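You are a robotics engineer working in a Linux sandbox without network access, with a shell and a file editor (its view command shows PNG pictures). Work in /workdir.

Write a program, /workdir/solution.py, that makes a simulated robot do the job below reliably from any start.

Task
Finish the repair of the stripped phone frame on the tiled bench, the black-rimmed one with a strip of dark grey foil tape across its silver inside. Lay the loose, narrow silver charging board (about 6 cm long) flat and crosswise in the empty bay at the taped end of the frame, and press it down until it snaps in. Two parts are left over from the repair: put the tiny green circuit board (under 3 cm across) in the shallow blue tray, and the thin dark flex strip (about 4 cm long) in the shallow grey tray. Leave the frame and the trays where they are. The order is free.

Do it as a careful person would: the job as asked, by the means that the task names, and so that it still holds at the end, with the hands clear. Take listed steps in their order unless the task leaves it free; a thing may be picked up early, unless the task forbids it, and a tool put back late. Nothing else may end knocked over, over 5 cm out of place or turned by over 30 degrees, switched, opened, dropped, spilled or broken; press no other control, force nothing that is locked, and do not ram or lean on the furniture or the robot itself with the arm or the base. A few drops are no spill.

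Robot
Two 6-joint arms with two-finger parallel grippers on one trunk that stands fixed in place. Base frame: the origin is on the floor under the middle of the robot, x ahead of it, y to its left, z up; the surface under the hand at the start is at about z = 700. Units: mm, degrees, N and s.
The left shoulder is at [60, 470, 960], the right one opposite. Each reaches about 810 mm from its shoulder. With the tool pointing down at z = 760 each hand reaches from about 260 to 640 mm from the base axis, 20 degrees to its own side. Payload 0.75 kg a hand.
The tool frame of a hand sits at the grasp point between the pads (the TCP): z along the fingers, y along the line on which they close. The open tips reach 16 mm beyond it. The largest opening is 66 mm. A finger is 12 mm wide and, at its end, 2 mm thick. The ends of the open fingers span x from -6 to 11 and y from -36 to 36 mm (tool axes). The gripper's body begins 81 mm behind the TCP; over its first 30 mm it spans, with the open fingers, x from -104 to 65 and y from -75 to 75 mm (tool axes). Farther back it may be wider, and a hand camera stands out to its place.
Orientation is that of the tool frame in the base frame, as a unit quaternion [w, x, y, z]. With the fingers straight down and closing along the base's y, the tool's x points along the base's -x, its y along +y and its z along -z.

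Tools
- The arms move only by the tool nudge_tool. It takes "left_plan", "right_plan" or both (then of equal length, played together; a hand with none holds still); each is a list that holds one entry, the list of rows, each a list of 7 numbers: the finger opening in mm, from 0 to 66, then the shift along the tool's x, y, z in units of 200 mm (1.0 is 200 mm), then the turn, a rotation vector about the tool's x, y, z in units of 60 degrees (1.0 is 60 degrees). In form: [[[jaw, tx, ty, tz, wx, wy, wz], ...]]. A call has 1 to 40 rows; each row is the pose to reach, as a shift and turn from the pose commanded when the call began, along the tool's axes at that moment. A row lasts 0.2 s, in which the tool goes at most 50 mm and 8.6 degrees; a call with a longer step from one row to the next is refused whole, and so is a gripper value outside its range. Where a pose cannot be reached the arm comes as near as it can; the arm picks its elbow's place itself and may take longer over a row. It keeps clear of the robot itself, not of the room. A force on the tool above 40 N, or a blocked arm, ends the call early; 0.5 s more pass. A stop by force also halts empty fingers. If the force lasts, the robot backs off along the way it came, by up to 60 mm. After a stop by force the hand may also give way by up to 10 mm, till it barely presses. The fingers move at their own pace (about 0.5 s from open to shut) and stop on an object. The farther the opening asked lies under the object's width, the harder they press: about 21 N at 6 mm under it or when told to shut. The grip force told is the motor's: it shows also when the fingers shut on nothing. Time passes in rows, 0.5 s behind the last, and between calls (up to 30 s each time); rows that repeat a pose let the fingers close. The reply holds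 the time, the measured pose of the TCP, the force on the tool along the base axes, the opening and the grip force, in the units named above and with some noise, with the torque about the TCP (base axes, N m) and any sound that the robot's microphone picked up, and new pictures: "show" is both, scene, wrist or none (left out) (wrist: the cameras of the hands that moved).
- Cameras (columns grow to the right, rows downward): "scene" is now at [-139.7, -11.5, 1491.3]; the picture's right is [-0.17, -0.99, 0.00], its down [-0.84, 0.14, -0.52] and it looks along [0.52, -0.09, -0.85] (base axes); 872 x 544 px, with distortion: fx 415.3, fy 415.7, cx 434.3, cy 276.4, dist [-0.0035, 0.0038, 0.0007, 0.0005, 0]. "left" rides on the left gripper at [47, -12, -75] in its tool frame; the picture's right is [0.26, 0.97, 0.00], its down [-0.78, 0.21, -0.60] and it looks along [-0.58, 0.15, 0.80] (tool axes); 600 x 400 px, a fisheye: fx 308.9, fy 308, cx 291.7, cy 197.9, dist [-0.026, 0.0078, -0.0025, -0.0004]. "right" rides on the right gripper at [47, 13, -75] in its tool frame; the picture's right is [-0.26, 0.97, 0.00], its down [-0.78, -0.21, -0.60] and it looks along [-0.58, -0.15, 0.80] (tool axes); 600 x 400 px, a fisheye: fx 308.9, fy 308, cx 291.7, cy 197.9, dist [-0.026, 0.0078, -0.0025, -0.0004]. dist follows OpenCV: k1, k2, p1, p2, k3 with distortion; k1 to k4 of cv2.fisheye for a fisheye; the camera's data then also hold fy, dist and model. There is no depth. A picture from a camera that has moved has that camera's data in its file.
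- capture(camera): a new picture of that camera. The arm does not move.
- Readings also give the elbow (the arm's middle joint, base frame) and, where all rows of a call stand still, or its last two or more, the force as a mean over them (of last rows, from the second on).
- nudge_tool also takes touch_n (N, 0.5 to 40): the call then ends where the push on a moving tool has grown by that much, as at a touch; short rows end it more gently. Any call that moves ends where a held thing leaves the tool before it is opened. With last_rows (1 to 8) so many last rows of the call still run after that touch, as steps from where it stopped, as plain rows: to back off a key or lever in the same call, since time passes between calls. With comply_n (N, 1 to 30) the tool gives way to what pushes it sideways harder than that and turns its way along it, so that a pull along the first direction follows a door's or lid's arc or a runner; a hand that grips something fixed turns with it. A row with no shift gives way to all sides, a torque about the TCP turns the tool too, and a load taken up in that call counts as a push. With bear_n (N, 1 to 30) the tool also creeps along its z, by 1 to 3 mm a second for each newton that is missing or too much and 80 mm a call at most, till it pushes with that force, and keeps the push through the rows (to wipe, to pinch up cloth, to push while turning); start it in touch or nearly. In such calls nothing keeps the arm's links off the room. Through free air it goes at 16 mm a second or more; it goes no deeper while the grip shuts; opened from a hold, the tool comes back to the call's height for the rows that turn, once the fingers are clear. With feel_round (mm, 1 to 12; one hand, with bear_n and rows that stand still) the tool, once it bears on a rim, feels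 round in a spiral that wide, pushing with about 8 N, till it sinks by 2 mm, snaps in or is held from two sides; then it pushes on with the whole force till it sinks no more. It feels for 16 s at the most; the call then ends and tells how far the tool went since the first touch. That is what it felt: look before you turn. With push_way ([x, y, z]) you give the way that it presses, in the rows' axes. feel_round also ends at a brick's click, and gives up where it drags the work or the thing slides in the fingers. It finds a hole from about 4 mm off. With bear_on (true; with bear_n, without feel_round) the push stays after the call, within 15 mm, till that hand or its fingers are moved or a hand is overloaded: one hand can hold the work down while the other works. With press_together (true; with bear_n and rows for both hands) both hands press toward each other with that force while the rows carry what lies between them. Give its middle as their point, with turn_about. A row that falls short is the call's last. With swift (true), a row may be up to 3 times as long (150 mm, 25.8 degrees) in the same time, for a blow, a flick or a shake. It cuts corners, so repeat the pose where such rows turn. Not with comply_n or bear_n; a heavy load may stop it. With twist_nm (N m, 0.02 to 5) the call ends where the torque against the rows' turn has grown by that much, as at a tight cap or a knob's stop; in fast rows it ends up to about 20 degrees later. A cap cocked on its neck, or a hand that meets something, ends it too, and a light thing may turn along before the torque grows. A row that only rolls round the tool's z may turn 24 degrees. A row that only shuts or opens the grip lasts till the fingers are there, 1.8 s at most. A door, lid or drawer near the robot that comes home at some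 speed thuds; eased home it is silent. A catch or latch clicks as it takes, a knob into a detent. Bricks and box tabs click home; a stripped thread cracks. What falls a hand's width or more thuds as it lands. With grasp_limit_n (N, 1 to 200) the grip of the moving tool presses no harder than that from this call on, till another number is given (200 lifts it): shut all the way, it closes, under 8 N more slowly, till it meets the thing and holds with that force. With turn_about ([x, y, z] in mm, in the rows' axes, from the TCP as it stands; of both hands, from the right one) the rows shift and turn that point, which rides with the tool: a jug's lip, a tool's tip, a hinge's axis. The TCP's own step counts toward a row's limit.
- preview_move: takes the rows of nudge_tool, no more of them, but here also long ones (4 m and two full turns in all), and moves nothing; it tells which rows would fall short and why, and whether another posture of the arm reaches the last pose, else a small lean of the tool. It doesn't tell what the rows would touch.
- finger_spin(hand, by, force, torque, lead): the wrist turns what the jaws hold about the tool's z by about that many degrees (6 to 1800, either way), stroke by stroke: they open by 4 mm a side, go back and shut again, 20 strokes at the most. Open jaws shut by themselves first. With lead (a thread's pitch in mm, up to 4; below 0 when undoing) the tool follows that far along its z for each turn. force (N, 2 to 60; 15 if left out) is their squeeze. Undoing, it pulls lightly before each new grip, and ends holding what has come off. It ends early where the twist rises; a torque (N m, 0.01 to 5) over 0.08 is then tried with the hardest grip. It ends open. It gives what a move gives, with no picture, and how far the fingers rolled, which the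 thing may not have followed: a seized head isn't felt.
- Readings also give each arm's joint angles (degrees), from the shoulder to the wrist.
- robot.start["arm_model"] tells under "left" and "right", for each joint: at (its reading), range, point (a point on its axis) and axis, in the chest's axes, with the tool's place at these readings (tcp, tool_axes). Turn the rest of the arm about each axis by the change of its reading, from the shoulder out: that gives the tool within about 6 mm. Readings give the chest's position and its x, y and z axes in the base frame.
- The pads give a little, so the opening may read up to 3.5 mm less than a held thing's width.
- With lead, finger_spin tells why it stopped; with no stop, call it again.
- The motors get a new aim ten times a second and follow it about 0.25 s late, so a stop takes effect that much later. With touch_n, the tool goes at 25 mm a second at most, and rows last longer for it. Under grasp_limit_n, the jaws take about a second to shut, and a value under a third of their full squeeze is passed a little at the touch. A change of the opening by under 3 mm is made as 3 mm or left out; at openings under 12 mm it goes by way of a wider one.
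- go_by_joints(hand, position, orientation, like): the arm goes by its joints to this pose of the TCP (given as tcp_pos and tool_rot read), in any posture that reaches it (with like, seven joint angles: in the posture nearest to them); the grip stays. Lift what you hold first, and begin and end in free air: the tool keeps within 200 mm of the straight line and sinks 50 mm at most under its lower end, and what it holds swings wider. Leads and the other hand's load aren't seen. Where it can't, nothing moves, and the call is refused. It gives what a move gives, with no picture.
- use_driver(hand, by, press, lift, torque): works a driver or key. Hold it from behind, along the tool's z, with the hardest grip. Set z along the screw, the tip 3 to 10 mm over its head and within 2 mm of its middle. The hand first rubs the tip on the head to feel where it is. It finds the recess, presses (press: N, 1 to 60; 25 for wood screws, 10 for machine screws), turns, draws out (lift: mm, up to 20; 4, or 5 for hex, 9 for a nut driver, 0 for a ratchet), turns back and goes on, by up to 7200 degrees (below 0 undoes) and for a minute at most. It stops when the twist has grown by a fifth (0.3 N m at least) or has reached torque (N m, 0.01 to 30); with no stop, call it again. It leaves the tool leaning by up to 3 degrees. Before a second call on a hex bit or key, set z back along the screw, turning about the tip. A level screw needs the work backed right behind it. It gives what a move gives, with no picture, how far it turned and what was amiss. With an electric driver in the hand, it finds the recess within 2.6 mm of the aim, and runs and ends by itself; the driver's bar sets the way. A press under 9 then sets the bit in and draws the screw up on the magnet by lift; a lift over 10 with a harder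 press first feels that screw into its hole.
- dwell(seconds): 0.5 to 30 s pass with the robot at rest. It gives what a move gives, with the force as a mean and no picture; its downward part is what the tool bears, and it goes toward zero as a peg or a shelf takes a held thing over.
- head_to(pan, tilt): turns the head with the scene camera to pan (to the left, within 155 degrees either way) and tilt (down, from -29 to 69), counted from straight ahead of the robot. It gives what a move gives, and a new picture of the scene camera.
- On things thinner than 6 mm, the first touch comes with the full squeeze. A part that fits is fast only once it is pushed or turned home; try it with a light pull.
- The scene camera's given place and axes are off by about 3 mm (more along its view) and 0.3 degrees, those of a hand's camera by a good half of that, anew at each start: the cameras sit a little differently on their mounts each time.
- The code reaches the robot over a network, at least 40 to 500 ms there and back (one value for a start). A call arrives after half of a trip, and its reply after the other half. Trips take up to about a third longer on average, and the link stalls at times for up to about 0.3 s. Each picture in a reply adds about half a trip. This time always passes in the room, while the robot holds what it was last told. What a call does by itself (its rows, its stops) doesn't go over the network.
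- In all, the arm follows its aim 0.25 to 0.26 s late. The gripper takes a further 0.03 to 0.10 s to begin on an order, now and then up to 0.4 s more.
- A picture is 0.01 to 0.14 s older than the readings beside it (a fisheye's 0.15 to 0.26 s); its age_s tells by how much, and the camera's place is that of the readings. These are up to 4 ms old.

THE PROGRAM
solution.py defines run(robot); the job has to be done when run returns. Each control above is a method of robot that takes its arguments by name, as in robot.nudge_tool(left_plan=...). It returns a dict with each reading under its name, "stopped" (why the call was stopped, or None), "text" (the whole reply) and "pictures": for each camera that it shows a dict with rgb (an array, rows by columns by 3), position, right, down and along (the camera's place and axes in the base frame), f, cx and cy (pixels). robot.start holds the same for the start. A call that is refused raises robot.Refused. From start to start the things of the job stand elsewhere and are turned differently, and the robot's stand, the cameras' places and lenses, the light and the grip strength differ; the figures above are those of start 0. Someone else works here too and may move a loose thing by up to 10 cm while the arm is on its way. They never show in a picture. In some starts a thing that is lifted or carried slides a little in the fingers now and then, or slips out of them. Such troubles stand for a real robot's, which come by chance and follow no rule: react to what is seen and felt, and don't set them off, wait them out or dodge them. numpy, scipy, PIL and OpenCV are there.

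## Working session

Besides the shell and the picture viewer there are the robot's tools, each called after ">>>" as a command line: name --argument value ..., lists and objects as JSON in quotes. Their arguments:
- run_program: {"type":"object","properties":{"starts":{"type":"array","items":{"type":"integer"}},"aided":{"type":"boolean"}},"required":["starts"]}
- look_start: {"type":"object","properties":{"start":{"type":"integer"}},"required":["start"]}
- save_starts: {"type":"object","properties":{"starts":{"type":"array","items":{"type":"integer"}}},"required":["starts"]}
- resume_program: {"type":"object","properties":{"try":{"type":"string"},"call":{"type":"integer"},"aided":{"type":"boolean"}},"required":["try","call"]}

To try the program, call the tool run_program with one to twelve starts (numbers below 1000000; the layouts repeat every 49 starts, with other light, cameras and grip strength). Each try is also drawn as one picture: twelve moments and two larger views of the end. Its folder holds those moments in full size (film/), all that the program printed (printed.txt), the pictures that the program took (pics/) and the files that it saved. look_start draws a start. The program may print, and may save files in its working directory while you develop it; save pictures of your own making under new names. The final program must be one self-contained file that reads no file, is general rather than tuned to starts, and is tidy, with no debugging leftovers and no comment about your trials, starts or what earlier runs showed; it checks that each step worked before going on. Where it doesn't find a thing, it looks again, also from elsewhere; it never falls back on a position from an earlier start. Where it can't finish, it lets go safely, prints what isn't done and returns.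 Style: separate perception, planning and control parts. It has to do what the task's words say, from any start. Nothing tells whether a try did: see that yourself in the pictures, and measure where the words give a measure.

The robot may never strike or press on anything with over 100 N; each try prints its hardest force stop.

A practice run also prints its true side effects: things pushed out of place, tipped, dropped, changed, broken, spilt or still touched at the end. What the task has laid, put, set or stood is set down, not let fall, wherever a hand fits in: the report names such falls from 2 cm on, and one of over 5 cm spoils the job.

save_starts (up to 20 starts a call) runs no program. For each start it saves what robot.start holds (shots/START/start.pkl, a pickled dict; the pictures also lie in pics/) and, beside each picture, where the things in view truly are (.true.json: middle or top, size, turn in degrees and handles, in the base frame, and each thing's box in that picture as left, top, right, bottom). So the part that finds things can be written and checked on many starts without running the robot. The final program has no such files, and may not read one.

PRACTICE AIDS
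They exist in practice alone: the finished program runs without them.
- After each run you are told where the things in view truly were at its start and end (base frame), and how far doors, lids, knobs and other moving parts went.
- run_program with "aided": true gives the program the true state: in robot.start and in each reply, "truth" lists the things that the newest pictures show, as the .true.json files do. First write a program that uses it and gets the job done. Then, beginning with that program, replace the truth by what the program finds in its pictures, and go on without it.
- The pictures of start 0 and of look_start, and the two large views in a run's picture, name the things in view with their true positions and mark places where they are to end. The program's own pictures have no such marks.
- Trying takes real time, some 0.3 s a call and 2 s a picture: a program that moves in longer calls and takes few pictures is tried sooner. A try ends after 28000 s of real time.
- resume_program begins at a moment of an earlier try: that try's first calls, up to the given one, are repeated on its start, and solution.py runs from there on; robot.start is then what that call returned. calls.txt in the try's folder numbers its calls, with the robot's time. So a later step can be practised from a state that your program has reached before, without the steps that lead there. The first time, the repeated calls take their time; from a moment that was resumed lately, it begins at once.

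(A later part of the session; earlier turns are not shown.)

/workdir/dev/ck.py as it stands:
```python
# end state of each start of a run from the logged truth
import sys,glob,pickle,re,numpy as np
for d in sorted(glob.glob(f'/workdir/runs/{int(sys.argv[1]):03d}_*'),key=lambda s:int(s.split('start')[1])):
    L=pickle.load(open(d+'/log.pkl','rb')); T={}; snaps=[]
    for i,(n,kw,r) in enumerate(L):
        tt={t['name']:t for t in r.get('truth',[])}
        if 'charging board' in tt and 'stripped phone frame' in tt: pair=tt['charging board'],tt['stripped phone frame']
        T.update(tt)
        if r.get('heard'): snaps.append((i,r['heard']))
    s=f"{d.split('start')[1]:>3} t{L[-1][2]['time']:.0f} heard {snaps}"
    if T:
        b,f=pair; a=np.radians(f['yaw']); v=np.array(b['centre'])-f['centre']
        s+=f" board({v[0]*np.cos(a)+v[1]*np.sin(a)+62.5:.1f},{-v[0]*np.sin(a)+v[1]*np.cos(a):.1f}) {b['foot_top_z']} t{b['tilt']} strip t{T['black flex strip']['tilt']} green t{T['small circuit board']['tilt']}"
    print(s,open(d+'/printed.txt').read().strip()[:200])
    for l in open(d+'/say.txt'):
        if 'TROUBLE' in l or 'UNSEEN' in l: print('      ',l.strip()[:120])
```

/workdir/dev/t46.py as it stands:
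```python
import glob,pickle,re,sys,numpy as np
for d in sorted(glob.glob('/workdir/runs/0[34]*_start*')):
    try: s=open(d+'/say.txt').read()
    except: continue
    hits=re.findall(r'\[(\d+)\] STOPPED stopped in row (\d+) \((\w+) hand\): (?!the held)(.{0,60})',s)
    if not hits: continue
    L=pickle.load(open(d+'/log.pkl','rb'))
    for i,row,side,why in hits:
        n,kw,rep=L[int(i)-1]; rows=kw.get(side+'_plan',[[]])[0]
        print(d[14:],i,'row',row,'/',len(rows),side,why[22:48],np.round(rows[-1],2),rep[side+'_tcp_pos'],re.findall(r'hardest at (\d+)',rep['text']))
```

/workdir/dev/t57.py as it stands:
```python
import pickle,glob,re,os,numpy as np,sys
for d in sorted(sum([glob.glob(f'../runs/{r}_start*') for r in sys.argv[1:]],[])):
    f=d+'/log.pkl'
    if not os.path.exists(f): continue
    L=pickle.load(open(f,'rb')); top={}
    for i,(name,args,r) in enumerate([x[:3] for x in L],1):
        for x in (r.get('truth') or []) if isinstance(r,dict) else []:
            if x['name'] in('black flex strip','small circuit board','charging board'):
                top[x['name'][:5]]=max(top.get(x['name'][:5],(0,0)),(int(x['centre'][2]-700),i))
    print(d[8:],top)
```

>>> run_program --starts '[99,100,102,103,105,106,107,108,109,110,111,112]' --aided true

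```text
start 99: the program ran to its end; ended at 507 s after 191 calls; force stops 0; side effects: none; picture: runs/053_start99/film.png
truly, at the start (base frame, mm): stripped phone frame middle [474.0, -17.0, 703.0], turned -27.0 degrees; small circuit board middle [306.0, 115.0, 701.0], turned 94.0 degrees; board tray top [500.0, 170.0, 702.0], turned -90.0 degrees; black flex strip middle [314.0, -261.0, 701.0], turned -125.0 degrees; scrap tray top [479.0, -368.0, 702.0], turned -150.0 degrees; grey scrap tray middle [479.0, -368.0, 712.0], turned -150.0 degrees; charging board middle [370.0, 80.0, 702.0], turned -90.0 degrees; foil tape tail middle [442.0, 4.0, 702.0], turned to -0.2 degrees (shut 0.0, open 100.0); foil tape tail middle [449.0, 18.0, 702.0], turned to 0.2 degrees (shut 0.0, open 100.0); foil tape strip middle [433.0, -14.0, 702.0], turned -27.0 degrees; blue board tray middle [500.0, 170.0, 712.0], turned -90.0 degrees; gold phone back cover middle [809.0, -268.0, 961.0], turned -147.0 degrees; wide charger lead tip middle [659.0, -468.0, 703.0], turned 135.0 degrees; dark phone frame middle [821.0, -292.0, 955.0], turned -152.0 degrees; white charging lead middle [674.0, -532.0, 711.0]; narrow white charger middle [659.0, -560.0, 726.0], turned -104.0 degrees
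truly, at the end (base frame, mm): stripped phone frame middle [472.0, -16.0, 703.0], turned -28.0 degrees; small circuit board middle [502.0, 173.0, 703.0], turned -114.0 degrees; board tray top [500.0, 170.0, 702.0], turned -90.0 degrees; black flex strip middle [481.0, -369.0, 703.0], turned -154.0 degrees; scrap tray top [481.0, -368.0, 702.0], turned -150.0 degrees; empty red can middle [566.0, 404.0, 768.0], turned -132.0 degrees; blue board tray middle [500.0, 170.0, 712.0], turned -90.0 degrees; grey scrap tray middle [481.0, -368.0, 712.0], turned -150.0 degrees; far board catch middle [432.0, 42.0, 703.0], slid to -0.0 (shut 0.0, open 1.0); foil tape tail middle [448.0, 20.0, 702.0], turned to 0.2 degrees (shut 0.0, open 100.0); charging board middle [417.0, 14.0, 704.0], turned -28.0 degrees; foil tape tail middle [440.0, 6.0, 702.0], turned to -0.2 degrees (shut 0.0, open 100.0); gold phone back cover middle [809.0, -268.0, 961.0], turned -147.0 degrees; foil tape strip middle [431.0, -12.0, 702.0], turned -28.0 degrees; white backlight panel middle [667.0, 276.0, 713.0], turned -128.0 degrees
truly, parts that move: foil tape tail turns from 0 (shut) to 100 (open) degrees: -0.2 at the start, -0.2 to -0.2 on the way, -0.2 at the end; foil tape tail turns from 0 (shut) to 100 (open) degrees: 0.2 at the start, 0.2 to 0.2 on the way, 0.2 at the end; far board catch slides from 0 (shut) to 1 (open) mm: -0 at the start, -0 to -0 on the way, -0 at the end; near board catch slides from 0 (shut) to 1 (open) mm: -0 at the start, -0 to -0 on the way, -0 at the end; foil tape tail turns from 0 (shut) to 100 (open) degrees: -0.2 at the start, -0.2 to -0.2 on the way, -0.2 at the end; foil tape tail turns from 0 (shut) to 100 (open) degrees: 0.2 at the start, 0.2 to 0.2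 on the way, 0.2 at the end; foil tape tail turns from 0 (shut) to 100 (open) degrees: -0.2 at the start, -0.2 to -0.2 on the way, -0.2 at the end; foil tape tail turns from 0 (shut) to 100 (open) degrees: 0.2 at the start, 0.2 to 0.2 on the way, 0.2 at the end

start 100: the program ran to its end; ended at 594 s after 222 calls; force stops 0; side effects: none; picture: runs/053_start100/film.png
truly, at the start (base frame, mm): stripped phone frame middle [433.0, -86.0, 703.0], turned 74.0 degrees; small circuit board middle [278.0, 106.0, 701.0], turned 97.0 degrees; board tray top [479.0, 150.0, 702.0], turned -72.0 degrees; black flex strip middle [350.0, -234.0, 701.0], turned 145.0 degrees; scrap tray top [461.0, -349.0, 702.0], turned 20.0 degrees; charging board middle [370.0, 30.0, 702.0], turned -90.0 degrees; foil tape tail middle [403.0, -117.0, 702.0], turned to 0.2 degrees (shut 0.0, open 100.0); foil tape tail middle [419.0, -122.0, 702.0], turned to -0.2 degrees (shut 0.0, open 100.0); foil tape strip middle [438.0, -127.0, 702.0], turned 74.0 degrees; blue board tray middle [479.0, 150.0, 712.0], turned -72.0 degrees; grey scrap tray middle [461.0, -349.0, 712.0], turned 20.0 degrees; empty red can middle [566.0, 354.0, 768.0], turned -132.0 degrees
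truly, at the end (base frame, mm): stripped phone frame middle [433.0, -86.0, 703.0], turned 74.0 degrees; small circuit board middle [481.0, 153.0, 703.0], turned -143.0 degrees; board tray top [478.0, 151.0, 702.0], turned -72.0 degrees; black flex strip middle [464.0, -348.0, 703.0], turned -159.0 degrees; scrap tray top [463.0, -348.0, 702.0], turned 20.0 degrees; empty red can middle [566.0, 354.0, 768.0], turned -132.0 degrees; grey scrap tray middle [463.0, -348.0, 712.0], turned 20.0 degrees; charging board middle [416.0, -146.0, 704.0], turned 74.0 degrees; blue board tray middle [478.0, 151.0, 712.0], turned -72.0 degrees; foil tape tail middle [419.0, -122.0, 702.0], turned to -0.2 degrees (shut 0.0, open 100.0); foil tape strip middle [438.0, -127.0, 702.0], turned 74.0 degrees; foil tape tail middle [403.0, -117.0, 702.0], turned to 0.2 degrees (shut 0.0, open 100.0); gold phone back cover middle [809.0, -318.0, 961.0], turned -147.0 degrees; white backlight panel middle [667.0, 226.0, 713.0], turned -128.0 degrees
truly, parts that move: foil tape tail turns from 0 (shut) to 100 (open) degrees: 0.2 at the start, 0.2 to 0.2 on the way, 0.2 at the end; foil tape tail turns from 0 (shut) to 100 (open) degrees: -0.2 at the start, -0.2 to -0.2 on the way, -0.2 at the end; far board catch slides from 0 (shut) to 1 (open) mm: -0 at the start, -0 to 0.6 on the way, -0 at the end; near board catch slides from 0 (shut) to 1 (open) mm: -0 at the start, -0 to -0 on the way, -0 at the end; foil tape tail turns from 0 (shut) to 100 (open) degrees: -0.2 at the start, -0.2 to -0.2 on the way, -0.2 at the end; curved tweezers arm turns from 0 (shut) to 4 (open) degrees: -0 at the start, -0 to -0 on the way, -0 at the end

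start 102: the program ran to its end; ended at 536 s after 204 calls; force stops 0; side effects: none; picture: runs/053_start102/film.png
truly, at the start (base frame, mm): stripped phone frame middle [446.0, 4.0, 703.0], turned -97.0 degrees; small circuit board middle [446.0, 303.0, 701.0], turned 100.0 degrees; board tray top [541.0, 210.0, 702.0], turned 91.0 degrees; black flex strip middle [407.0, -140.0, 701.0], turned -104.0 degrees; scrap tray top [534.0, -223.0, 702.0], turned -12.0 degrees; blue board tray middle [541.0, 210.0, 712.0], turned 91.0 degrees; empty red can middle [616.0, 454.0, 768.0], turned -132.0 degrees; charging board middle [420.0, 130.0, 702.0], turned -90.0 degrees; foil tape strip middle [435.0, 44.0, 702.0], turned -97.0 degrees; foil tape tail middle [455.0, 41.0, 702.0], turned to -0.2 degrees (shut 0.0, open 100.0); grey scrap tray middle [534.0, -223.0, 712.0], turned -12.0 degrees; foil tape tail middle [471.0, 39.0, 702.0], turned to 0.2 degrees (shut 0.0, open 100.0); white backlight panel middle [717.0, 326.0, 713.0], turned -128.0 degrees; small ivory phone shell middle [729.0, 301.0, 709.0], turned -95.0 degrees; half-peeled display middle [742.0, 354.0, 712.0], turned -122.0 degrees; white tablet back cover middle [731.0, 372.0, 707.0], turned -89.0 degrees
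truly, at the end (base frame, mm): stripped phone frame middle [444.0, 5.0, 703.0], turned -95.0 degrees; small circuit board middle [539.0, 207.0, 703.0], turned -84.0 degrees; board tray top [539.0, 209.0, 702.0], turned 92.0 degrees; black flex strip middle [538.0, -223.0, 703.0], turned 142.0 degrees; scrap tray top [534.0, -223.0, 702.0], turned -12.0 degrees; grey scrap tray middle [534.0, -223.0, 712.0], turned -12.0 degrees; blue board tray middle [539.0, 209.0, 712.0], turned 92.0 degrees; near board catch middle [418.0, 70.0, 703.0], slid to -0.0 (shut 0.0, open 1.0); charging board middle [450.0, 68.0, 704.0], turned -98.0 degrees; far board catch middle [481.0, 65.0, 703.0], slid to -0.0 (shut 0.0, open 1.0); foil tape strip middle [432.0, 45.0, 702.0], turned -95.0 degrees; empty red can middle [616.0, 454.0, 768.0], turned -132.0 degrees; foil tape tail middle [451.0, 43.0, 702.0], turned to -0.2 degrees (shut 0.0, open 100.0); foil tape tail middle [467.0, 41.0, 702.0], turned to 0.2 degrees (shut 0.0, open 100.0)
truly, parts that move: foil tape tail turns from 0 (shut) to 100 (open) degrees: -0.2 at the start, -0.2 to -0.2 on the way, -0.2 at the end; foil tape tail turns from 0 (shut) to 100 (open) degrees: 0.2 at the start, 0.2 to 0.2 on the way, 0.2 at the end; near board catch slides from 0 (shut) to 1 (open) mm: -0 at the start, -0 to -0 on the way, -0 at the end; far board catch slides from 0 (shut) to 1 (open) mm: -0 at the start, -0 to 0.6 on the way, -0 at the end; foil tape tail turns from 0 (shut) to 100 (open) degrees: -0.2 at the start, -0.2 to -0.2 on the way, -0.2 at the end; foil tape tail turns from 0 (shut) to 100 (open) degrees: 0.2 at the start, 0.2 to 0.2 on the way, 0.2 at the end; foil tape tail turns from 0 (shut) to 100 (open)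 degrees: -0.2 at the start, -0.2 to -0.2 on the way, -0.2 at the end; foil tape tail turns from 0 (shut) to 100 (open) degrees: -0.2 at the start, -0.2 to -0.2 on the way, -0.2 at the end

start 103: the program ran to its end; ended at 700 s after 271 calls; force stops 0; side effects: none; picture: runs/053_start103/film.png
truly, at the start (base frame, mm): stripped phone frame middle [496.0, -62.0, 703.0], turned -29.0 degrees; small circuit board middle [317.0, 104.0, 701.0], turned 99.0 degrees; board tray top [500.0, 120.0, 702.0], turned -90.0 degrees; black flex strip middle [336.0, -265.0, 701.0], turned -37.0 degrees; scrap tray top [489.0, -319.0, 702.0], turned -96.0 degrees; charging board middle [370.0, 30.0, 702.0], turned -90.0 degrees; blue board tray middle [500.0, 120.0, 712.0], turned -90.0 degrees; foil tape tail middle [472.0, -26.0, 702.0], turned to 0.2 degrees (shut 0.0, open 100.0); foil tape tail middle [465.0, -40.0, 702.0], turned to -0.2 degrees (shut 0.0, open 100.0); foil tape strip middle [455.0, -58.0, 702.0], turned -29.0 degrees; grey scrap tray middle [489.0, -319.0, 712.0], turned -96.0 degrees; empty red can middle [566.0, 354.0, 768.0], turned -132.0 degrees; white backlight panel middle [667.0, 226.0, 713.0], turned -128.0 degrees; small ivory phone shell middle [679.0, 201.0, 709.0], turned -95.0 degrees; black phone back cover middle [709.0, 167.0, 702.0], turned -52.0 degrees; half-peeled display middle [692.0, 254.0, 712.0], turned -122.0 degrees
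truly, at the end (base frame, mm): stripped phone frame middle [494.0, -61.0, 703.0], turned -30.0 degrees; small circuit board middle [501.0, 126.0, 702.0], turned -56.0 degrees; board tray top [504.0, 120.0, 702.0], turned -90.0 degrees; black flex strip middle [488.0, -323.0, 703.0], turned 26.0 degrees; scrap tray top [491.0, -320.0, 702.0], turned -96.0 degrees; empty red can middle [566.0, 354.0, 768.0], turned -132.0 degrees; grey scrap tray middle [491.0, -320.0, 712.0], turned -96.0 degrees; blue board tray middle [504.0, 120.0, 712.0], turned -90.0 degrees; near board catch middle [424.0, -58.0, 703.0], slid to -0.0 (shut 0.0, open 1.0); foil tape strip middle [453.0, -56.0, 702.0], turned -30.0 degrees; charging board middle [439.0, -30.0, 704.0], turned -30.0 degrees; foil tape tail middle [463.0, -38.0, 702.0], turned to -0.2 degrees (shut 0.0, open 100.0); foil tape tail middle [470.0, -25.0, 702.0], turned to 0.2 degrees (shut 0.0, open 100.0); gold phone back cover middle [809.0, -318.0, 961.0], turned -147.0 degrees; far board catch middle [455.0, -2.0, 703.0], slid to -0.0 (shut 0.0, open 1.0); white backlight panel middle [667.0, 226.0, 713.0], turned -128.0 degrees
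truly, parts that move: foil tape tail turns from 0 (shut) to 100 (open) degrees: 0.2 at the start, 0.2 to 0.2 on the way, 0.2 at the end; foil tape tail turns from 0 (shut) to 100 (open) degrees: -0.2 at the start, -0.2 to -0.2 on the way, -0.2 at the end; far board catch slides from 0 (shut) to 1 (open) mm: -0 at the start, -0 to -0 on the way, -0 at the end; near board catch slides from 0 (shut) to 1 (open) mm: -0 at the start, -0 to -0 on the way, -0 at the end; foil tape tail turns from 0 (shut) to 100 (open) degrees: -0.2 at the start, -0.2 to -0.2 on the way, -0.2 at the end; foil tape tail turns from 0 (shut) to 100 (open) degrees: -0.1 at the start, -0.2 to -0.1 on the way, -0.2 at the end; foil tape tail turns from 0 (shut) to 100 (open) degrees: 0.2 at the start, 0.2 to 0.2 on the way, 0.2 at the end; foil tape tail turns from 0 (shut) to 100 (open) degrees: -0.2 at the start, -0.2 to -0.2 on the way, -0.2 at the end

start 105: the program ran to its end; ended at 570 s after 199 calls; force stops 0; side effects: none; picture: runs/053_start105/film.png
truly, at the start (base frame, mm): stripped phone frame middle [403.0, -36.0, 703.0], turned -34.0 degrees; small circuit board middle [319.0, 261.0, 701.0], turned -48.0 degrees; board tray top [478.0, 253.0, 702.0], turned 2.0 degrees; black flex strip middle [280.0, -167.0, 701.0], turned 148.0 degrees; scrap tray top [432.0, -257.0, 702.0], turned -80.0 degrees; blue board tray middle [478.0, 253.0, 712.0], turned 2.0 degrees; charging board middle [370.0, 80.0, 702.0], turned -90.0 degrees; grey scrap tray middle [432.0, -257.0, 712.0], turned -80.0 degrees; foil tape strip middle [362.0, -28.0, 702.0], turned -34.0 degrees; foil tape tail middle [374.0, -12.0, 702.0], turned to -0.2 degrees (shut 0.0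, open 100.0); foil tape tail middle [382.0, 2.0, 702.0], turned to 0.2 degrees (shut 0.0, open 100.0); empty red can middle [566.0, 404.0, 768.0], turned -132.0 degrees; white backlight panel middle [667.0, 276.0, 713.0], turned -128.0 degrees; small ivory phone shell middle [679.0, 251.0, 709.0], turned -95.0 degrees; half-peeled display middle [692.0, 304.0, 712.0], turned -122.0 degrees; white tablet back cover middle [681.0, 322.0, 707.0], turned -89.0 degrees
truly, at the end (base frame, mm): stripped phone frame middle [400.0, -37.0, 703.0], turned -33.0 degrees; small circuit board middle [479.0, 255.0, 703.0], turned -175.0 degrees; board tray top [479.0, 253.0, 702.0], turned 2.0 degrees; black flex strip middle [435.0, -257.0, 703.0], turned -157.0 degrees; scrap tray top [433.0, -256.0, 702.0], turned -80.0 degrees; grey scrap tray middle [433.0, -256.0, 712.0], turned -80.0 degrees; blue board tray middle [479.0, 253.0, 712.0], turned 2.0 degrees; empty red can middle [566.0, 404.0, 768.0], turned -132.0 degrees; foil tape strip middle [359.0, -29.0, 702.0], turned -33.0 degrees; foil tape tail middle [370.0, -13.0, 702.0], turned to -0.2 degrees (shut 0.0, open 100.0); charging board middle [348.0, -3.0, 704.0], turned -33.0 degrees; foil tape tail middle [379.0, 1.0, 702.0], turned to 0.2 degrees (shut 0.0, open 100.0); gold phone back cover middle [809.0, -268.0, 961.0], turned -147.0 degrees; white backlight panel middle [667.0, 276.0, 713.0], turned -128.0 degrees
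truly, parts that move: foil tape tail turns from 0 (shut) to 100 (open) degrees: -0.2 at the start, -0.2 to -0.2 on the way, -0.2 at the end; foil tape tail turns from 0 (shut) to 100 (open) degrees: 0.2 at the start, 0.2 to 0.2 on the way, 0.2 at the end; curved tweezers arm turns from 0 (shut) to 4 (open) degrees: -0 at the start, -0 to -0 on the way, -0 at the end; far board catch slides from 0 (shut) to 1 (open) mm: -0 at the start, -0 to 0.2 on the way, -0 at the end; near board catch slides from 0 (shut) to 1 (open) mm: -0 at the start, -0 to -0 on the way, -0 at the end; foil tape tail turns from 0 (shut) to 100 (open) degrees: -0.2 at the start, -0.2 to -0.2 on the way, -0.2 at the end; foil tape tail turns from 0 (shut) to 100 (open) degrees: 0.2 at the start, 0.2 to 0.2 on the way, 0.2 at the end; foil tape tail turns from 0 (shut) to 100 (open) degrees: -0.2 at the start, -0.2 to -0.2 on the way, -0.2 at the end

start 106: the program ran to its end; ended at 660 s after 258 calls; force stops 0; side effects: none; picture: runs/053_start106/film.png
truly, at the start (base frame, mm): stripped phone frame middle [431.0, -6.0, 703.0], turned -157.0 degrees; small circuit board middle [310.0, 190.0, 701.0], turned 29.0 degrees; board tray top [496.0, 256.0, 702.0], turned -99.0 degrees; black flex strip middle [340.0, -128.0, 701.0], turned -65.0 degrees; scrap tray top [487.0, -215.0, 702.0], turned -51.0 degrees; blue board tray middle [496.0, 256.0, 712.0], turned -99.0 degrees; empty red can middle [566.0, 454.0, 768.0], turned -132.0 degrees; charging board middle [370.0, 130.0, 702.0], turned -90.0 degrees; foil tape tail middle [474.0, -10.0, 702.0], turned to 0.2 degrees (shut 0.0, open 100.0); foil tape tail middle [468.0, 5.0, 702.0], turned to -0.2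 degrees (shut 0.0, open 100.0); foil tape strip middle [460.0, 24.0, 702.0], turned -157.0 degrees; grey scrap tray middle [487.0, -215.0, 712.0], turned -51.0 degrees; white backlight panel middle [667.0, 326.0, 713.0], turned -128.0 degrees; small ivory phone shell middle [679.0, 301.0, 709.0], turned -95.0 degrees; half-peeled display middle [692.0, 354.0, 712.0], turned -122.0 degrees; white tablet back cover middle [681.0, 372.0, 707.0], turned -89.0 degrees
truly, at the end (base frame, mm): stripped phone frame middle [434.0, -4.0, 703.0], turned -157.0 degrees; small circuit board middle [490.0, 260.0, 703.0], turned -175.0 degrees; board tray top [498.0, 257.0, 702.0], turned -99.0 degrees; black flex strip middle [488.0, -219.0, 703.0], turned 19.0 degrees; scrap tray top [490.0, -216.0, 702.0], turned -51.0 degrees; blue board tray middle [498.0, 257.0, 712.0], turned -99.0 degrees; grey scrap tray middle [490.0, -216.0, 712.0], turned -51.0 degrees; empty red can middle [566.0, 454.0, 768.0], turned -132.0 degrees; near board catch middle [479.0, 50.0, 703.0], slid to -0.0 (shut 0.0, open 1.0); foil tape strip middle [462.0, 26.0, 702.0], turned -157.0 degrees; gold phone back cover middle [809.0, -218.0, 961.0], turned -147.0 degrees; charging board middle [491.0, 20.0, 704.0], turned -156.0 degrees; foil tape tail middle [470.0, 7.0, 702.0], turned to -0.2 degrees (shut 0.0, open 100.0); foil tape tail middle [476.0, -8.0, 702.0], turned to 0.2 degrees (shut 0.0, open 100.0)
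truly, parts that move: foil tape tail turns from 0 (shut) to 100 (open) degrees: 0.2 at the start, 0.2 to 0.2 on the way, 0.2 at the end; foil tape tail turns from 0 (shut) to 100 (open) degrees: -0.2 at the start, -0.2 to -0.2 on the way, -0.2 at the end; near board catch slides from 0 (shut) to 1 (open) mm: -0 at the start, -0 to -0 on the way, -0 at the end; far board catch slides from 0 (shut) to 1 (open) mm: -0 at the start, -0 to 0.8 on the way, -0 at the end; foil tape tail turns from 0 (shut) to 100 (open) degrees: -0.2 at the start, -0.2 to -0.2 on the way, -0.2 at the end; foil tape tail turns from 0 (shut) to 100 (open) degrees: 0.2 at the start, 0.2 to 0.2 on the way, 0.2 at the end; foil tape tail turns from 0 (shut) to 100 (open) degrees: -0.2 at the start, -0.2 to -0.2 on the way, -0.2 at the end; foil tape tail turns from 0 (shut) to 100 (open) degrees: 0.2 at the start, 0.2 to 0.2 on the way, 0.2 at the end

start 107: the program ran to its end; ended at 532 s after 216 calls; force stops 0; side effects: none; picture: runs/053_start107/film.png
truly, at the start (base frame, mm): stripped phone frame middle [414.0, -119.0, 703.0], turned -32.0 degrees; small circuit board middle [335.0, 137.0, 701.0], turned -81.0 degrees; board tray top [480.0, 112.0, 702.0], turned 97.0 degrees; black flex strip middle [295.0, -322.0, 701.0], turned -153.0 degrees; scrap tray top [438.0, -385.0, 702.0], turned 14.0 degrees; grey scrap tray middle [438.0, -385.0, 712.0], turned 14.0 degrees; charging board middle [370.0, 30.0, 702.0], turned -90.0 degrees; foil tape strip middle [373.0, -113.0, 702.0], turned -32.0 degrees; foil tape tail middle [384.0, -96.0, 702.0], turned to -0.2 degrees (shut 0.0, open 100.0); foil tape tail middle [392.0, -82.0, 702.0], turned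 to 0.2 degrees (shut 0.0, open 100.0); blue board tray middle [480.0, 112.0, 712.0], turned 97.0 degrees; narrow charger lead tip middle [593.0, -543.0, 703.0], turned 179.0 degrees; empty red can middle [566.0, 354.0, 768.0], turned -132.0 degrees
truly, at the end (base frame, mm): stripped phone frame middle [413.0, -121.0, 703.0], turned -31.0 degrees; small circuit board middle [477.0, 110.0, 703.0], turned -83.0 degrees; board tray top [478.0, 112.0, 702.0], turned 97.0 degrees; black flex strip middle [439.0, -390.0, 702.0], turned -160.0 degrees; scrap tray top [440.0, -387.0, 702.0], turned 15.0 degrees; empty red can middle [566.0, 354.0, 768.0], turned -132.0 degrees; grey scrap tray middle [440.0, -387.0, 712.0], turned 15.0 degrees; foil tape strip middle [373.0, -115.0, 702.0], turned -31.0 degrees; blue board tray middle [478.0, 112.0, 712.0], turned 97.0 degrees; foil tape tail middle [383.0, -98.0, 702.0], turned to -0.2 degrees (shut 0.0, open 100.0); charging board middle [360.0, -89.0, 704.0], turned -32.0 degrees; foil tape tail middle [391.0, -84.0, 702.0], turned to 0.2 degrees (shut 0.0, open 100.0); far board catch middle [376.0, -61.0, 703.0], slid to -0.0 (shut 0.0, open 1.0); gold phone back cover middle [809.0, -318.0, 961.0], turned -147.0 degrees; white backlight panel middle [667.0, 226.0, 713.0], turned -128.0 degrees
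truly, parts that move: foil tape tail turns from 0 (shut) to 100 (open) degrees: -0.2 at the start, -0.2 to -0.2 on the way, -0.2 at the end; foil tape tail turns from 0 (shut) to 100 (open) degrees: 0.2 at the start, 0.2 to 0.2 on the way, 0.2 at the end; far board catch slides from 0 (shut) to 1 (open) mm: -0 at the start, -0 to -0 on the way, -0 at the end; near board catch slides from 0 (shut) to 1 (open) mm: -0 at the start, -0 to -0 on the way, -0 at the end; foil tape tail turns from 0 (shut) to 100 (open) degrees: -0.2 at the start, -0.2 to -0.2 on the way, -0.2 at the end; foil tape tail turns from 0 (shut) to 100 (open) degrees: 0.2 at the start, 0.2 to 0.2 on the way, 0.2 at the end; foil tape tail turns from 0 (shut) to 100 (open) degrees: -0.2 at the start, -0.2 to -0.2 on the way, -0.2 at the end; foil tape tail turns from 0 (shut) to 100 (open) degrees: 0.2 at the start, 0.2 to 0.2 on the way, 0.2 at the end

start 108: the program ran to its end; ended at 495 s after 204 calls; force stops 0; side effects: none; picture: runs/053_start108/film.png
truly, at the start (base frame, mm): stripped phone frame middle [413.0, 16.0, 703.0], turned -173.0 degrees; small circuit board middle [317.0, 232.0, 701.0], turned -97.0 degrees; board tray top [467.0, 216.0, 702.0], turned -174.0 degrees; black flex strip middle [331.0, -147.0, 701.0], turned 162.0 degrees; scrap tray top [489.0, -168.0, 702.0], turned -83.0 degrees; blue board tray middle [467.0, 216.0, 712.0], turned -174.0 degrees; empty red can middle [566.0, 454.0, 768.0], turned -132.0 degrees; foil tape tail middle [453.0, 1.0, 702.0], turned to 0.2 degrees (shut 0.0, open 100.0); foil tape tail middle [451.0, 17.0, 702.0], turned to -0.2 degrees (shut 0.0, open 100.0); foil tape strip middle [449.0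, 36.0, 702.0], turned -173.0 degrees; charging board middle [370.0, 130.0, 702.0], turned -90.0 degrees; grey scrap tray middle [489.0, -168.0, 712.0], turned -83.0 degrees; white backlight panel middle [667.0, 326.0, 713.0], turned -128.0 degrees; small ivory phone shell middle [679.0, 301.0, 709.0], turned -95.0 degrees; white tablet back cover middle [681.0, 372.0, 707.0], turned -89.0 degrees; half-peeled display middle [692.0, 354.0, 712.0], turned -122.0 degrees
truly, at the end (base frame, mm): stripped phone frame middle [412.0, 17.0, 703.0], turned -173.0 degrees; small circuit board middle [464.0, 218.0, 703.0], turned -174.0 degrees; board tray top [468.0, 217.0, 702.0], turned -174.0 degrees; black flex strip middle [492.0, -171.0, 703.0], turned 178.0 degrees; scrap tray top [490.0, -169.0, 702.0], turned -83.0 degrees; blue board tray middle [468.0, 217.0, 712.0], turned -174.0 degrees; grey scrap tray middle [490.0, -169.0, 712.0], turned -83.0 degrees; empty red can middle [566.0, 454.0, 768.0], turned -132.0 degrees; near board catch middle [470.0, 56.0, 703.0], slid to -0.0 (shut 0.0, open 1.0); foil tape strip middle [448.0, 38.0, 702.0], turned -173.0 degrees; charging board middle [474.0, 25.0, 704.0], turned -173.0 degrees; foil tape tail middle [451.0, 18.0, 702.0], turned to -0.2 degrees (shut 0.0, open 100.0); gold phone back cover middle [809.0, -218.0, 961.0], turned -147.0 degrees; foil tape tail middle [453.0, 2.0, 702.0], turned to 0.2 degrees (shut 0.0, open 100.0)
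truly, parts that move: foil tape tail turns from 0 (shut) to 100 (open) degrees: 0.2 at the start, 0.2 to 0.2 on the way, 0.2 at the end; foil tape tail turns from 0 (shut) to 100 (open) degrees: -0.2 at the start, -0.2 to -0.2 on the way, -0.2 at the end; far board catch slides from 0 (shut) to 1 (open) mm: -0 at the start, -0 to -0 on the way, -0 at the end; near board catch slides from 0 (shut) to 1 (open) mm: -0 at the start, -0 to -0 on the way, -0 at the end; foil tape tail turns from 0 (shut) to 100 (open) degrees: -0.2 at the start, -0.2 to -0.2 on the way, -0.2 at the end; foil tape tail turns from 0 (shut) to 100 (open) degrees: -0.2 at the start, -0.2 to -0.2 on the way, -0.2 at the end; foil tape tail turns from 0 (shut) to 100 (open) degrees: 0.2 at the start, 0.2 to 0.2 on the way, 0.2 at the end; curved tweezers arm turns from 0 (shut) to 4 (open) degrees: -0 at the start, -0 to -0 on the way, -0 at the end

start 109: the program ran to its end; ended at 677 s after 288 calls; force stops 0; side effects: none; picture: runs/053_start109/film.png
truly, at the start (base frame, mm): stripped phone frame middle [487.0, 26.0, 703.0], turned 57.0 degrees; small circuit board middle [313.0, 185.0, 701.0], turned 1.0 degrees; board tray top [511.0, 247.0, 702.0], turned 90.0 degrees; black flex strip middle [347.0, -203.0, 701.0], turned -123.0 degrees; scrap tray top [539.0, -307.0, 702.0], turned -178.0 degrees; charging board middle [420.0, 130.0, 702.0], turned -90.0 degrees; foil tape strip middle [480.0, -15.0, 702.0], turned 57.0 degrees; foil tape tail middle [463.0, -4.0, 702.0], turned to -0.2 degrees (shut 0.0, open 100.0); foil tape tail middle [449.0, 5.0, 702.0], turned to 0.2 degrees (shut 0.0, open 100.0); blue board tray middle [511.0, 247.0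, 712.0], turned 90.0 degrees; grey scrap tray middle [539.0, -307.0, 712.0], turned -178.0 degrees; empty red can middle [616.0, 454.0, 768.0], turned -132.0 degrees; narrow charger lead tip middle [643.0, -443.0, 703.0], turned 179.0 degrees; white backlight panel middle [717.0, 326.0, 713.0], turned -128.0 degrees; small ivory phone shell middle [729.0, 301.0, 709.0], turned -95.0 degrees
truly, at the end (base frame, mm): stripped phone frame middle [486.0, 26.0, 703.0], turned 57.0 degrees; small circuit board middle [514.0, 236.0, 703.0], turned -177.0 degrees; board tray top [511.0, 249.0, 702.0], turned 90.0 degrees; black flex strip middle [544.0, -304.0, 703.0], turned -158.0 degrees; scrap tray top [539.0, -304.0, 702.0], turned -177.0 degrees; blue board tray middle [511.0, 249.0, 712.0], turned 90.0 degrees; grey scrap tray middle [539.0, -304.0, 712.0], turned -177.0 degrees; empty red can middle [616.0, 454.0, 768.0], turned -132.0 degrees; charging board middle [452.0, -26.0, 704.0], turned 58.0 degrees; foil tape tail middle [449.0, 5.0, 702.0], turned to 0.2 degrees (shut 0.0, open 100.0); foil tape strip middle [479.0, -15.0, 702.0], turned 57.0 degrees; foil tape tail middle [462.0, -4.0, 702.0], turned to -0.2 degrees (shut 0.0, open 100.0)
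truly, parts that move: foil tape tail turns from 0 (shut) to 100 (open) degrees: -0.2 at the start, -0.2 to -0.2 on the way, -0.2 at the end; foil tape tail turns from 0 (shut) to 100 (open) degrees: 0.2 at the start, 0.2 to 0.2 on the way, 0.2 at the end; far board catch slides from 0 (shut) to 1 (open) mm: -0 at the start, -0 to -0 on the way, -0 at the end; near board catch slides from 0 (shut) to 1 (open) mm: -0 at the start, -0 to -0 on the way, -0 at the end; foil tape tail turns from 0 (shut) to 100 (open) degrees: -0.2 at the start, -0.2 to -0.2 on the way, -0.2 at the end; foil tape tail turns from 0 (shut) to 100 (open) degrees: 0.2 at the start, 0.2 to 0.2 on the way, 0.2 at the end; curved tweezers arm turns from 0 (shut) to 4 (open) degrees: -0 at the start, -0 to -0 on the way, -0 at the end; foil tape tail turns from 0 (shut) to 100 (open) degrees: -0.2 at the start, -0.2 to -0.2 on the way, -0.2 at the end

start 110: the program ran to its end; ended at 682 s after 239 calls; force stops 0; side effects: none; picture: runs/053_start110/film.png
truly, at the start (base frame, mm): stripped phone frame middle [497.0, -127.0, 703.0], turned -43.0 degrees; small circuit board middle [372.0, 161.0, 701.0], turned 61.0 degrees; board tray top [550.0, 120.0, 702.0], turned -90.0 degrees; black flex strip middle [317.0, -293.0, 701.0], turned -85.0 degrees; scrap tray top [484.0, -334.0, 702.0], turned -78.0 degrees; grey scrap tray middle [484.0, -334.0, 712.0], turned -78.0 degrees; foil tape strip middle [458.0, -113.0, 702.0], turned -43.0 degrees; foil tape tail middle [472.0, -98.0, 702.0], turned to -0.2 degrees (shut 0.0, open 100.0); charging board middle [420.0, 30.0, 702.0], turned -90.0 degrees; foil tape tail middle [483.0, -87.0, 702.0], turned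 to 0.2 degrees (shut 0.0, open 100.0); blue board tray middle [550.0, 120.0, 712.0], turned -90.0 degrees; narrow charger lead tip middle [643.0, -543.0, 703.0], turned 179.0 degrees; gold phone back cover middle [859.0, -318.0, 961.0], turned -147.0 degrees; dark phone frame middle [871.0, -342.0, 955.0], turned -152.0 degrees; wide charger lead tip middle [709.0, -518.0, 703.0], turned 135.0 degrees; curved tweezers middle [884.0, -136.0, 951.0], turned -55.0 degrees
truly, at the end (base frame, mm): stripped phone frame middle [496.0, -129.0, 703.0], turned -42.0 degrees; small circuit board middle [535.0, 158.0, 703.0], turned 6.0 degrees; board tray top [549.0, 121.0, 702.0], turned -90.0 degrees; black flex strip middle [487.0, -335.0, 703.0], turned -156.0 degrees; scrap tray top [486.0, -335.0, 702.0], turned -78.0 degrees; grey scrap tray middle [486.0, -335.0, 712.0], turned -78.0 degrees; empty red can middle [616.0, 354.0, 768.0], turned -132.0 degrees; near board catch middle [428.0, -111.0, 703.0], slid to -0.0 (shut 0.0, open 1.0); foil tape strip middle [457.0, -115.0, 702.0], turned -42.0 degrees; charging board middle [450.0, -87.0, 704.0], turned -43.0 degrees; foil tape tail middle [471.0, -101.0, 702.0], turned to -0.2 degrees (shut 0.0, open 100.0); foil tape tail middle [481.0, -89.0, 702.0], turned to 0.2 degrees (shut 0.0, open 100.0); blue board tray middle [549.0, 121.0, 712.0], turned -90.0 degrees
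truly, parts that move: foil tape tail turns from 0 (shut) to 100 (open) degrees: -0.2 at the start, -0.2 to -0.2 on the way, -0.2 at the end; foil tape tail turns from 0 (shut) to 100 (open) degrees: 0.2 at the start, 0.2 to 0.2 on the way, 0.2 at the end; far board catch slides from 0 (shut) to 1 (open) mm: -0 at the start, -0 to -0 on the way, -0 at the end; near board catch slides from 0 (shut) to 1 (open) mm: -0 at the start, -0 to -0 on the way, -0 at the end; foil tape tail turns from 0 (shut) to 100 (open) degrees: 0.2 at the start, 0.2 to 0.2 on the way, 0.2 at the end; foil tape tail turns from 0 (shut) to 100 (open) degrees: -0.2 at the start, -0.2 to -0.2 on the way, -0.2 at the end; foil tape tail turns from 0 (shut) to 100 (open) degrees: 0.2 at the start, 0.2 to 0.2 on the way, 0.2 at the end; foil tape tail turns from 0 (shut) to 100 (open) degrees: -0.2 at the start, -0.2 to -0.2 on the way, -0.2 at the end

start 111: the program ran to its end; ended at 612 s after 228 calls; force stops 1, the hardest at 40 N; side effects: none; picture: runs/053_start111/film.png
truly, at the start (base frame, mm): stripped phone frame middle [412.0, -19.0, 703.0], turned 64.0 degrees; small circuit board middle [342.0, 167.0, 701.0], turned 37.0 degrees; board tray top [440.0, 230.0, 702.0], turned -94.0 degrees; black flex strip middle [288.0, -182.0, 701.0], turned -177.0 degrees; scrap tray top [453.0, -323.0, 702.0], turned 32.0 degrees; charging board middle [370.0, 80.0, 702.0], turned -90.0 degrees; blue board tray middle [440.0, 230.0, 712.0], turned -94.0 degrees; foil tape tail middle [377.0, -45.0, 702.0], turned to 0.2 degrees (shut 0.0, open 100.0); foil tape tail middle [392.0, -52.0, 702.0], turned to -0.2 degrees (shut 0.0, open 100.0); foil tape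 strip middle [410.0, -60.0, 702.0], turned 64.0 degrees; grey scrap tray middle [453.0, -323.0, 712.0], turned 32.0 degrees; empty red can middle [566.0, 404.0, 768.0], turned -132.0 degrees; white backlight panel middle [667.0, 276.0, 713.0], turned -128.0 degrees; small ivory phone shell middle [679.0, 251.0, 709.0], turned -95.0 degrees; black phone back cover middle [709.0, 217.0, 702.0], turned -52.0 degrees; half-peeled display middle [692.0, 304.0, 712.0], turned -122.0 degrees
truly, at the end (base frame, mm): stripped phone frame middle [412.0, -21.0, 703.0], turned 64.0 degrees; small circuit board middle [440.0, 233.0, 703.0], turned -173.0 degrees; board tray top [442.0, 231.0, 702.0], turned -94.0 degrees; black flex strip middle [455.0, -323.0, 703.0], turned -156.0 degrees; scrap tray top [454.0, -322.0, 702.0], turned 32.0 degrees; blue board tray middle [442.0, 231.0, 712.0], turned -94.0 degrees; grey scrap tray middle [454.0, -322.0, 712.0], turned 32.0 degrees; empty red can middle [566.0, 404.0, 768.0], turned -132.0 degrees; charging board middle [384.0, -77.0, 704.0], turned 64.0 degrees; foil tape strip middle [409.0, -62.0, 702.0], turned 64.0 degrees; foil tape tail middle [392.0, -54.0, 702.0], turned to -0.2 degrees (shut 0.0, open 100.0); foil tape tail middle [377.0, -47.0, 702.0], turned to 0.2 degrees (shut 0.0, open 100.0); gold phone back cover middle [809.0, -268.0, 961.0], turned -147.0 degrees; white backlight panel middle [667.0, 276.0, 713.0], turned -128.0 degrees
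truly, parts that move: foil tape tail turns from 0 (shut) to 100 (open) degrees: 0.2 at the start, 0.2 to 0.2 on the way, 0.2 at the end; foil tape tail turns from 0 (shut) to 100 (open) degrees: -0.2 at the start, -0.2 to -0.2 on the way, -0.2 at the end; curved tweezers arm turns from 0 (shut) to 4 (open) degrees: -0 at the start, -0 to -0 on the way, -0 at the end; far board catch slides from 0 (shut) to 1 (open) mm: -0 at the start, -0 to -0 on the way, -0 at the end; foil tape tail turns from 0 (shut) to 100 (open) degrees: 0.2 at the start, 0.2 to 0.2 on the way, 0.2 at the end; foil tape tail turns from 0 (shut) to 100 (open) degrees: -0.2 at the start, -0.2 to -0.2 on the way, -0.2 at the end; foil tape tail turns from 0 (shut) to 100 (open) degrees: 0.2 at the start, 0.2 to 0.2 on the way, 0.2 at the end; foil tape tail turns from 0 (shut) to 100 (open) degrees: -0.2 at the start, -0.2 to -0.2 on the way, -0.2 at the end

start 112: the program ran to its end; ended at 793 s after 294 calls; force stops 0; side effects: none; picture: runs/053_start112/film.png
truly, at the start (base frame, mm): stripped phone frame middle [354.0, -51.0, 703.0], turned -159.0 degrees; small circuit board middle [262.0, 240.0, 701.0], turned -28.0 degrees; board tray top [453.0, 138.0, 702.0], turned 89.0 degrees; black flex strip middle [276.0, -140.0, 701.0], turned -164.0 degrees; scrap tray top [425.0, -277.0, 702.0], turned -110.0 degrees; blue board tray middle [453.0, 138.0, 712.0], turned 89.0 degrees; charging board middle [320.0, 80.0, 702.0], turned -90.0 degrees; foil tape tail middle [397.0, -56.0, 702.0], turned to 0.2 degrees (shut 0.0, open 100.0); foil tape tail middle [391.0, -41.0, 702.0], turned to -0.2 degrees (shut 0.0, open 100.0); foil tape strip middle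 [384.0, -23.0, 702.0], turned -159.0 degrees; empty red can middle [516.0, 404.0, 768.0], turned -132.0 degrees; grey scrap tray middle [425.0, -277.0, 712.0], turned -110.0 degrees; white backlight panel middle [617.0, 276.0, 713.0], turned -128.0 degrees; small ivory phone shell middle [629.0, 251.0, 709.0], turned -95.0 degrees; half-peeled display middle [642.0, 304.0, 712.0], turned -122.0 degrees; white tablet back cover middle [631.0, 322.0, 707.0], turned -89.0 degrees
truly, at the end (base frame, mm): stripped phone frame middle [353.0, -52.0, 703.0], turned -159.0 degrees; small circuit board middle [447.0, 131.0, 702.0], turned -82.0 degrees; board tray top [451.0, 138.0, 702.0], turned 89.0 degrees; black flex strip middle [429.0, -274.0, 702.0], turned -157.0 degrees; scrap tray top [426.0, -276.0, 702.0], turned -110.0 degrees; grey scrap tray middle [426.0, -276.0, 712.0], turned -110.0 degrees; empty red can middle [516.0, 404.0, 768.0], turned -132.0 degrees; blue board tray middle [451.0, 138.0, 712.0], turned 89.0 degrees; gold phone back cover middle [759.0, -268.0, 961.0], turned -147.0 degrees; glue crumb middle [511.0, 327.0, 701.0], turned 60.0 degrees; dark phone frame middle [771.0, -292.0, 955.0], turned -152.0 degrees; far board catch middle [423.0, -59.0, 703.0], slid to -0.0 (shut 0.0, open 1.0); foil tape tail middle [396.0, -57.0, 702.0], turned to 0.2 degrees (shut 0.0, open 100.0); foil tape tail middle [390.0, -42.0, 702.0], turned to -0.2 degrees (shut 0.0, open 100.0); white backlight panel middle [617.0, 276.0, 713.0], turned -128.0 degrees; charging board middle [411.0, -30.0, 704.0], turned -159.0 degrees
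truly, parts that move: foil tape tail turns from 0 (shut) to 100 (open) degrees: 0.2 at the start, 0.2 to 0.2 on the way, 0.2 at the end; foil tape tail turns from 0 (shut) to 100 (open) degrees: -0.2 at the start, -0.2 to -0.2 on the way, -0.2 at the end; near board catch slides from 0 (shut) to 1 (open) mm: -0 at the start, -0 to -0 on the way, -0 at the end; far board catch slides from 0 (shut) to 1 (open) mm: -0 at the start, -0 to -0 on the way, -0 at the end; foil tape tail turns from 0 (shut) to 100 (open) degrees: -0.2 at the start, -0.2 to -0.2 on the way, -0.2 at the end; foil tape tail turns from 0 (shut) to 100 (open) degrees: 0.2 at the start, 0.2 to 0.2 on the way, 0.2 at the end; curved tweezers arm turns from 0 (shut) to 4 (open) degrees: -0 at the start, -0 to -0 on the way, -0 at the end
```

```bash
cd /workdir; python3 dev/ck.py 053; cd dev; python3 t57.py 053 | cut -c1-120; python3 t46.py | tail -4 | cut -c1-250; grep -h "^\[[0-9]*\] tray" ../runs/053_start*/say.txt | grep -o "err([^)]*)" | python3 -c "
import sys,numpy as np
E=np.array([[float(v) for v in l.strip()[4:-1].split(',')[:2]] for l in sys.stdin]); d=np.hypot(*E.T); print(len(d),np.percentile(d,[50,90,99,100]))"
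```

```text
 99 t506 heard [(44, 'snap')] board(-0.1,0.7) [702.0, 706.0] t0 strip t0 green t0 
100 t594 heard [(84, 'snap')] board(0.1,-0.2) [702.0, 706.0] t0 strip t0 green t0 
       [29] TROUBLE Trouble('the right arm was stopped: stopped in row 11 (right hand): the held thing left the tool; the comma
       [63] TROUBLE Trouble('the right arm was stopped: stopped in row 3 (right hand): the held thing left the tool; the comman
102 t535 heard [(62, 'snap')] board(-0.8,0.5) [702.0, 706.0] t0 strip t0 green t0 
103 t700 heard [(107, 'snap'), (108, 'pop'), (109, 'snap')] board(-0.6,-0.7) [702.0, 705.0] t0 strip t0 green t0 
       [32] TROUBLE Trouble('the charging board does not show in the hand')
       [121] TROUBLE Lost('the flex strip is not where it was')
105 t569 heard [(39, 'snap')] board(0.4,0.2) [702.0, 706.0] t0 strip t0 green t0 
       [109] TROUBLE Lost('the green board is not where it was')
106 t660 heard [(69, 'snap')] board(0.7,0.2) [702.0, 706.0] t0 strip t0 green t0 
       [95] TROUBLE Trouble("a pose is out of the arm's reach")
       [101] TROUBLE Trouble('neither hand can take the flex strip to its place')
107 t532 heard [(38, 'snap')] board(0.6,0.1) [702.0, 706.0] t0 strip t0 green t0 
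108 t495 heard [(44, 'snap')] board(-0.0,-0.4) [702.0, 706.0] t0 strip t0 green t0 
109 t676 heard [(86, 'snap')] board(0.4,0.2) [702.0, 706.0] t0 strip t0 green t0 
110 t682 heard [(54, 'snap')] board(0.2,0.4) [702.0, 706.0] t0 strip t0 green t0 
       [233] TROUBLE Lost('the green board is not where it was')
111 t612 heard [(71, 'snap')] board(-0.1,0.6) [702.0, 706.0] t0 strip t0 green t0 
       [103] TROUBLE Trouble('the right arm was stopped: stopped in row 3 (right hand): the force on the tool passed its limit 
112 t792 heard [(58, 'snap')] board(0.5,0.2) [702.0, 706.0] t0 strip t0 green t0 
       [63] TROUBLE Lost('the charging board is not where it was')
053_start100 {'small': (38, 213), 'black': (37, 149), 'charg': (24, 59)}
053_start102 {'small': (38, 195), 'black': (39, 124), 'charg': (28, 23)}
053_start103 {'small': (38, 262), 'black': (38, 177), 'charg': (55, 30)}
053_start105 {'small': (38, 190), 'black': (36, 95), 'charg': (27, 25)}
053_start106 {'small': (38, 247), 'black': (37, 164), 'charg': (41, 32)}
053_start107 {'small': (41, 205), 'black': (38, 89), 'charg': (27, 27)}
053_start108 {'small': (37, 193), 'black': (39, 109), 'charg': (49, 26)}
053_start109 {'small': (39, 276), 'black': (39, 148), 'charg': (30, 62)}
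053_start110 {'small': (37, 224), 'black': (38, 138), 'charg': (27, 34)}
053_start111 {'small': (37, 219), 'black': (37, 131), 'charg': (27, 54)}
053_start112 {'small': (59, 282), 'black': (38, 140), 'charg': (56, 24)}
053_start99 {'small': (39, 182), 'black': (37, 108), 'charg': (27, 24)}
042_start5 112 row 7 / 8 right passed its limit at 40 N ( [ 0.    0.04 -0.    0.   -0.   -0.    0.  ] [261.6, -271.6, 717.3] ['40']
043_start29 21 row 1 / 4 right passed its limit at 40 N ( [ 2.2 -0.  -0.  -0.   0.   0.   0. ] [322.7, 31.1, 716.1] ['40']
049_start69 177 row 7 / 9 right passed its limit at 40 N ( [ 0.    0.05  0.   -0.01 -0.01 -0.01 -0.  ] [263.7, -234.4, 716.3] ['40']
049_start74 95 row 11 / 13 right passed its limit at 40 N ( [ 1.05e+01  0.00e+00  0.00e+00 -1.00e-02 -0.00e+00  0.00e+00  8.40e-01] [290.4, -115.5, 720.7] ['40']
211 [ 4.47213595 11.04536102 20.62158895 29.06888371]
```

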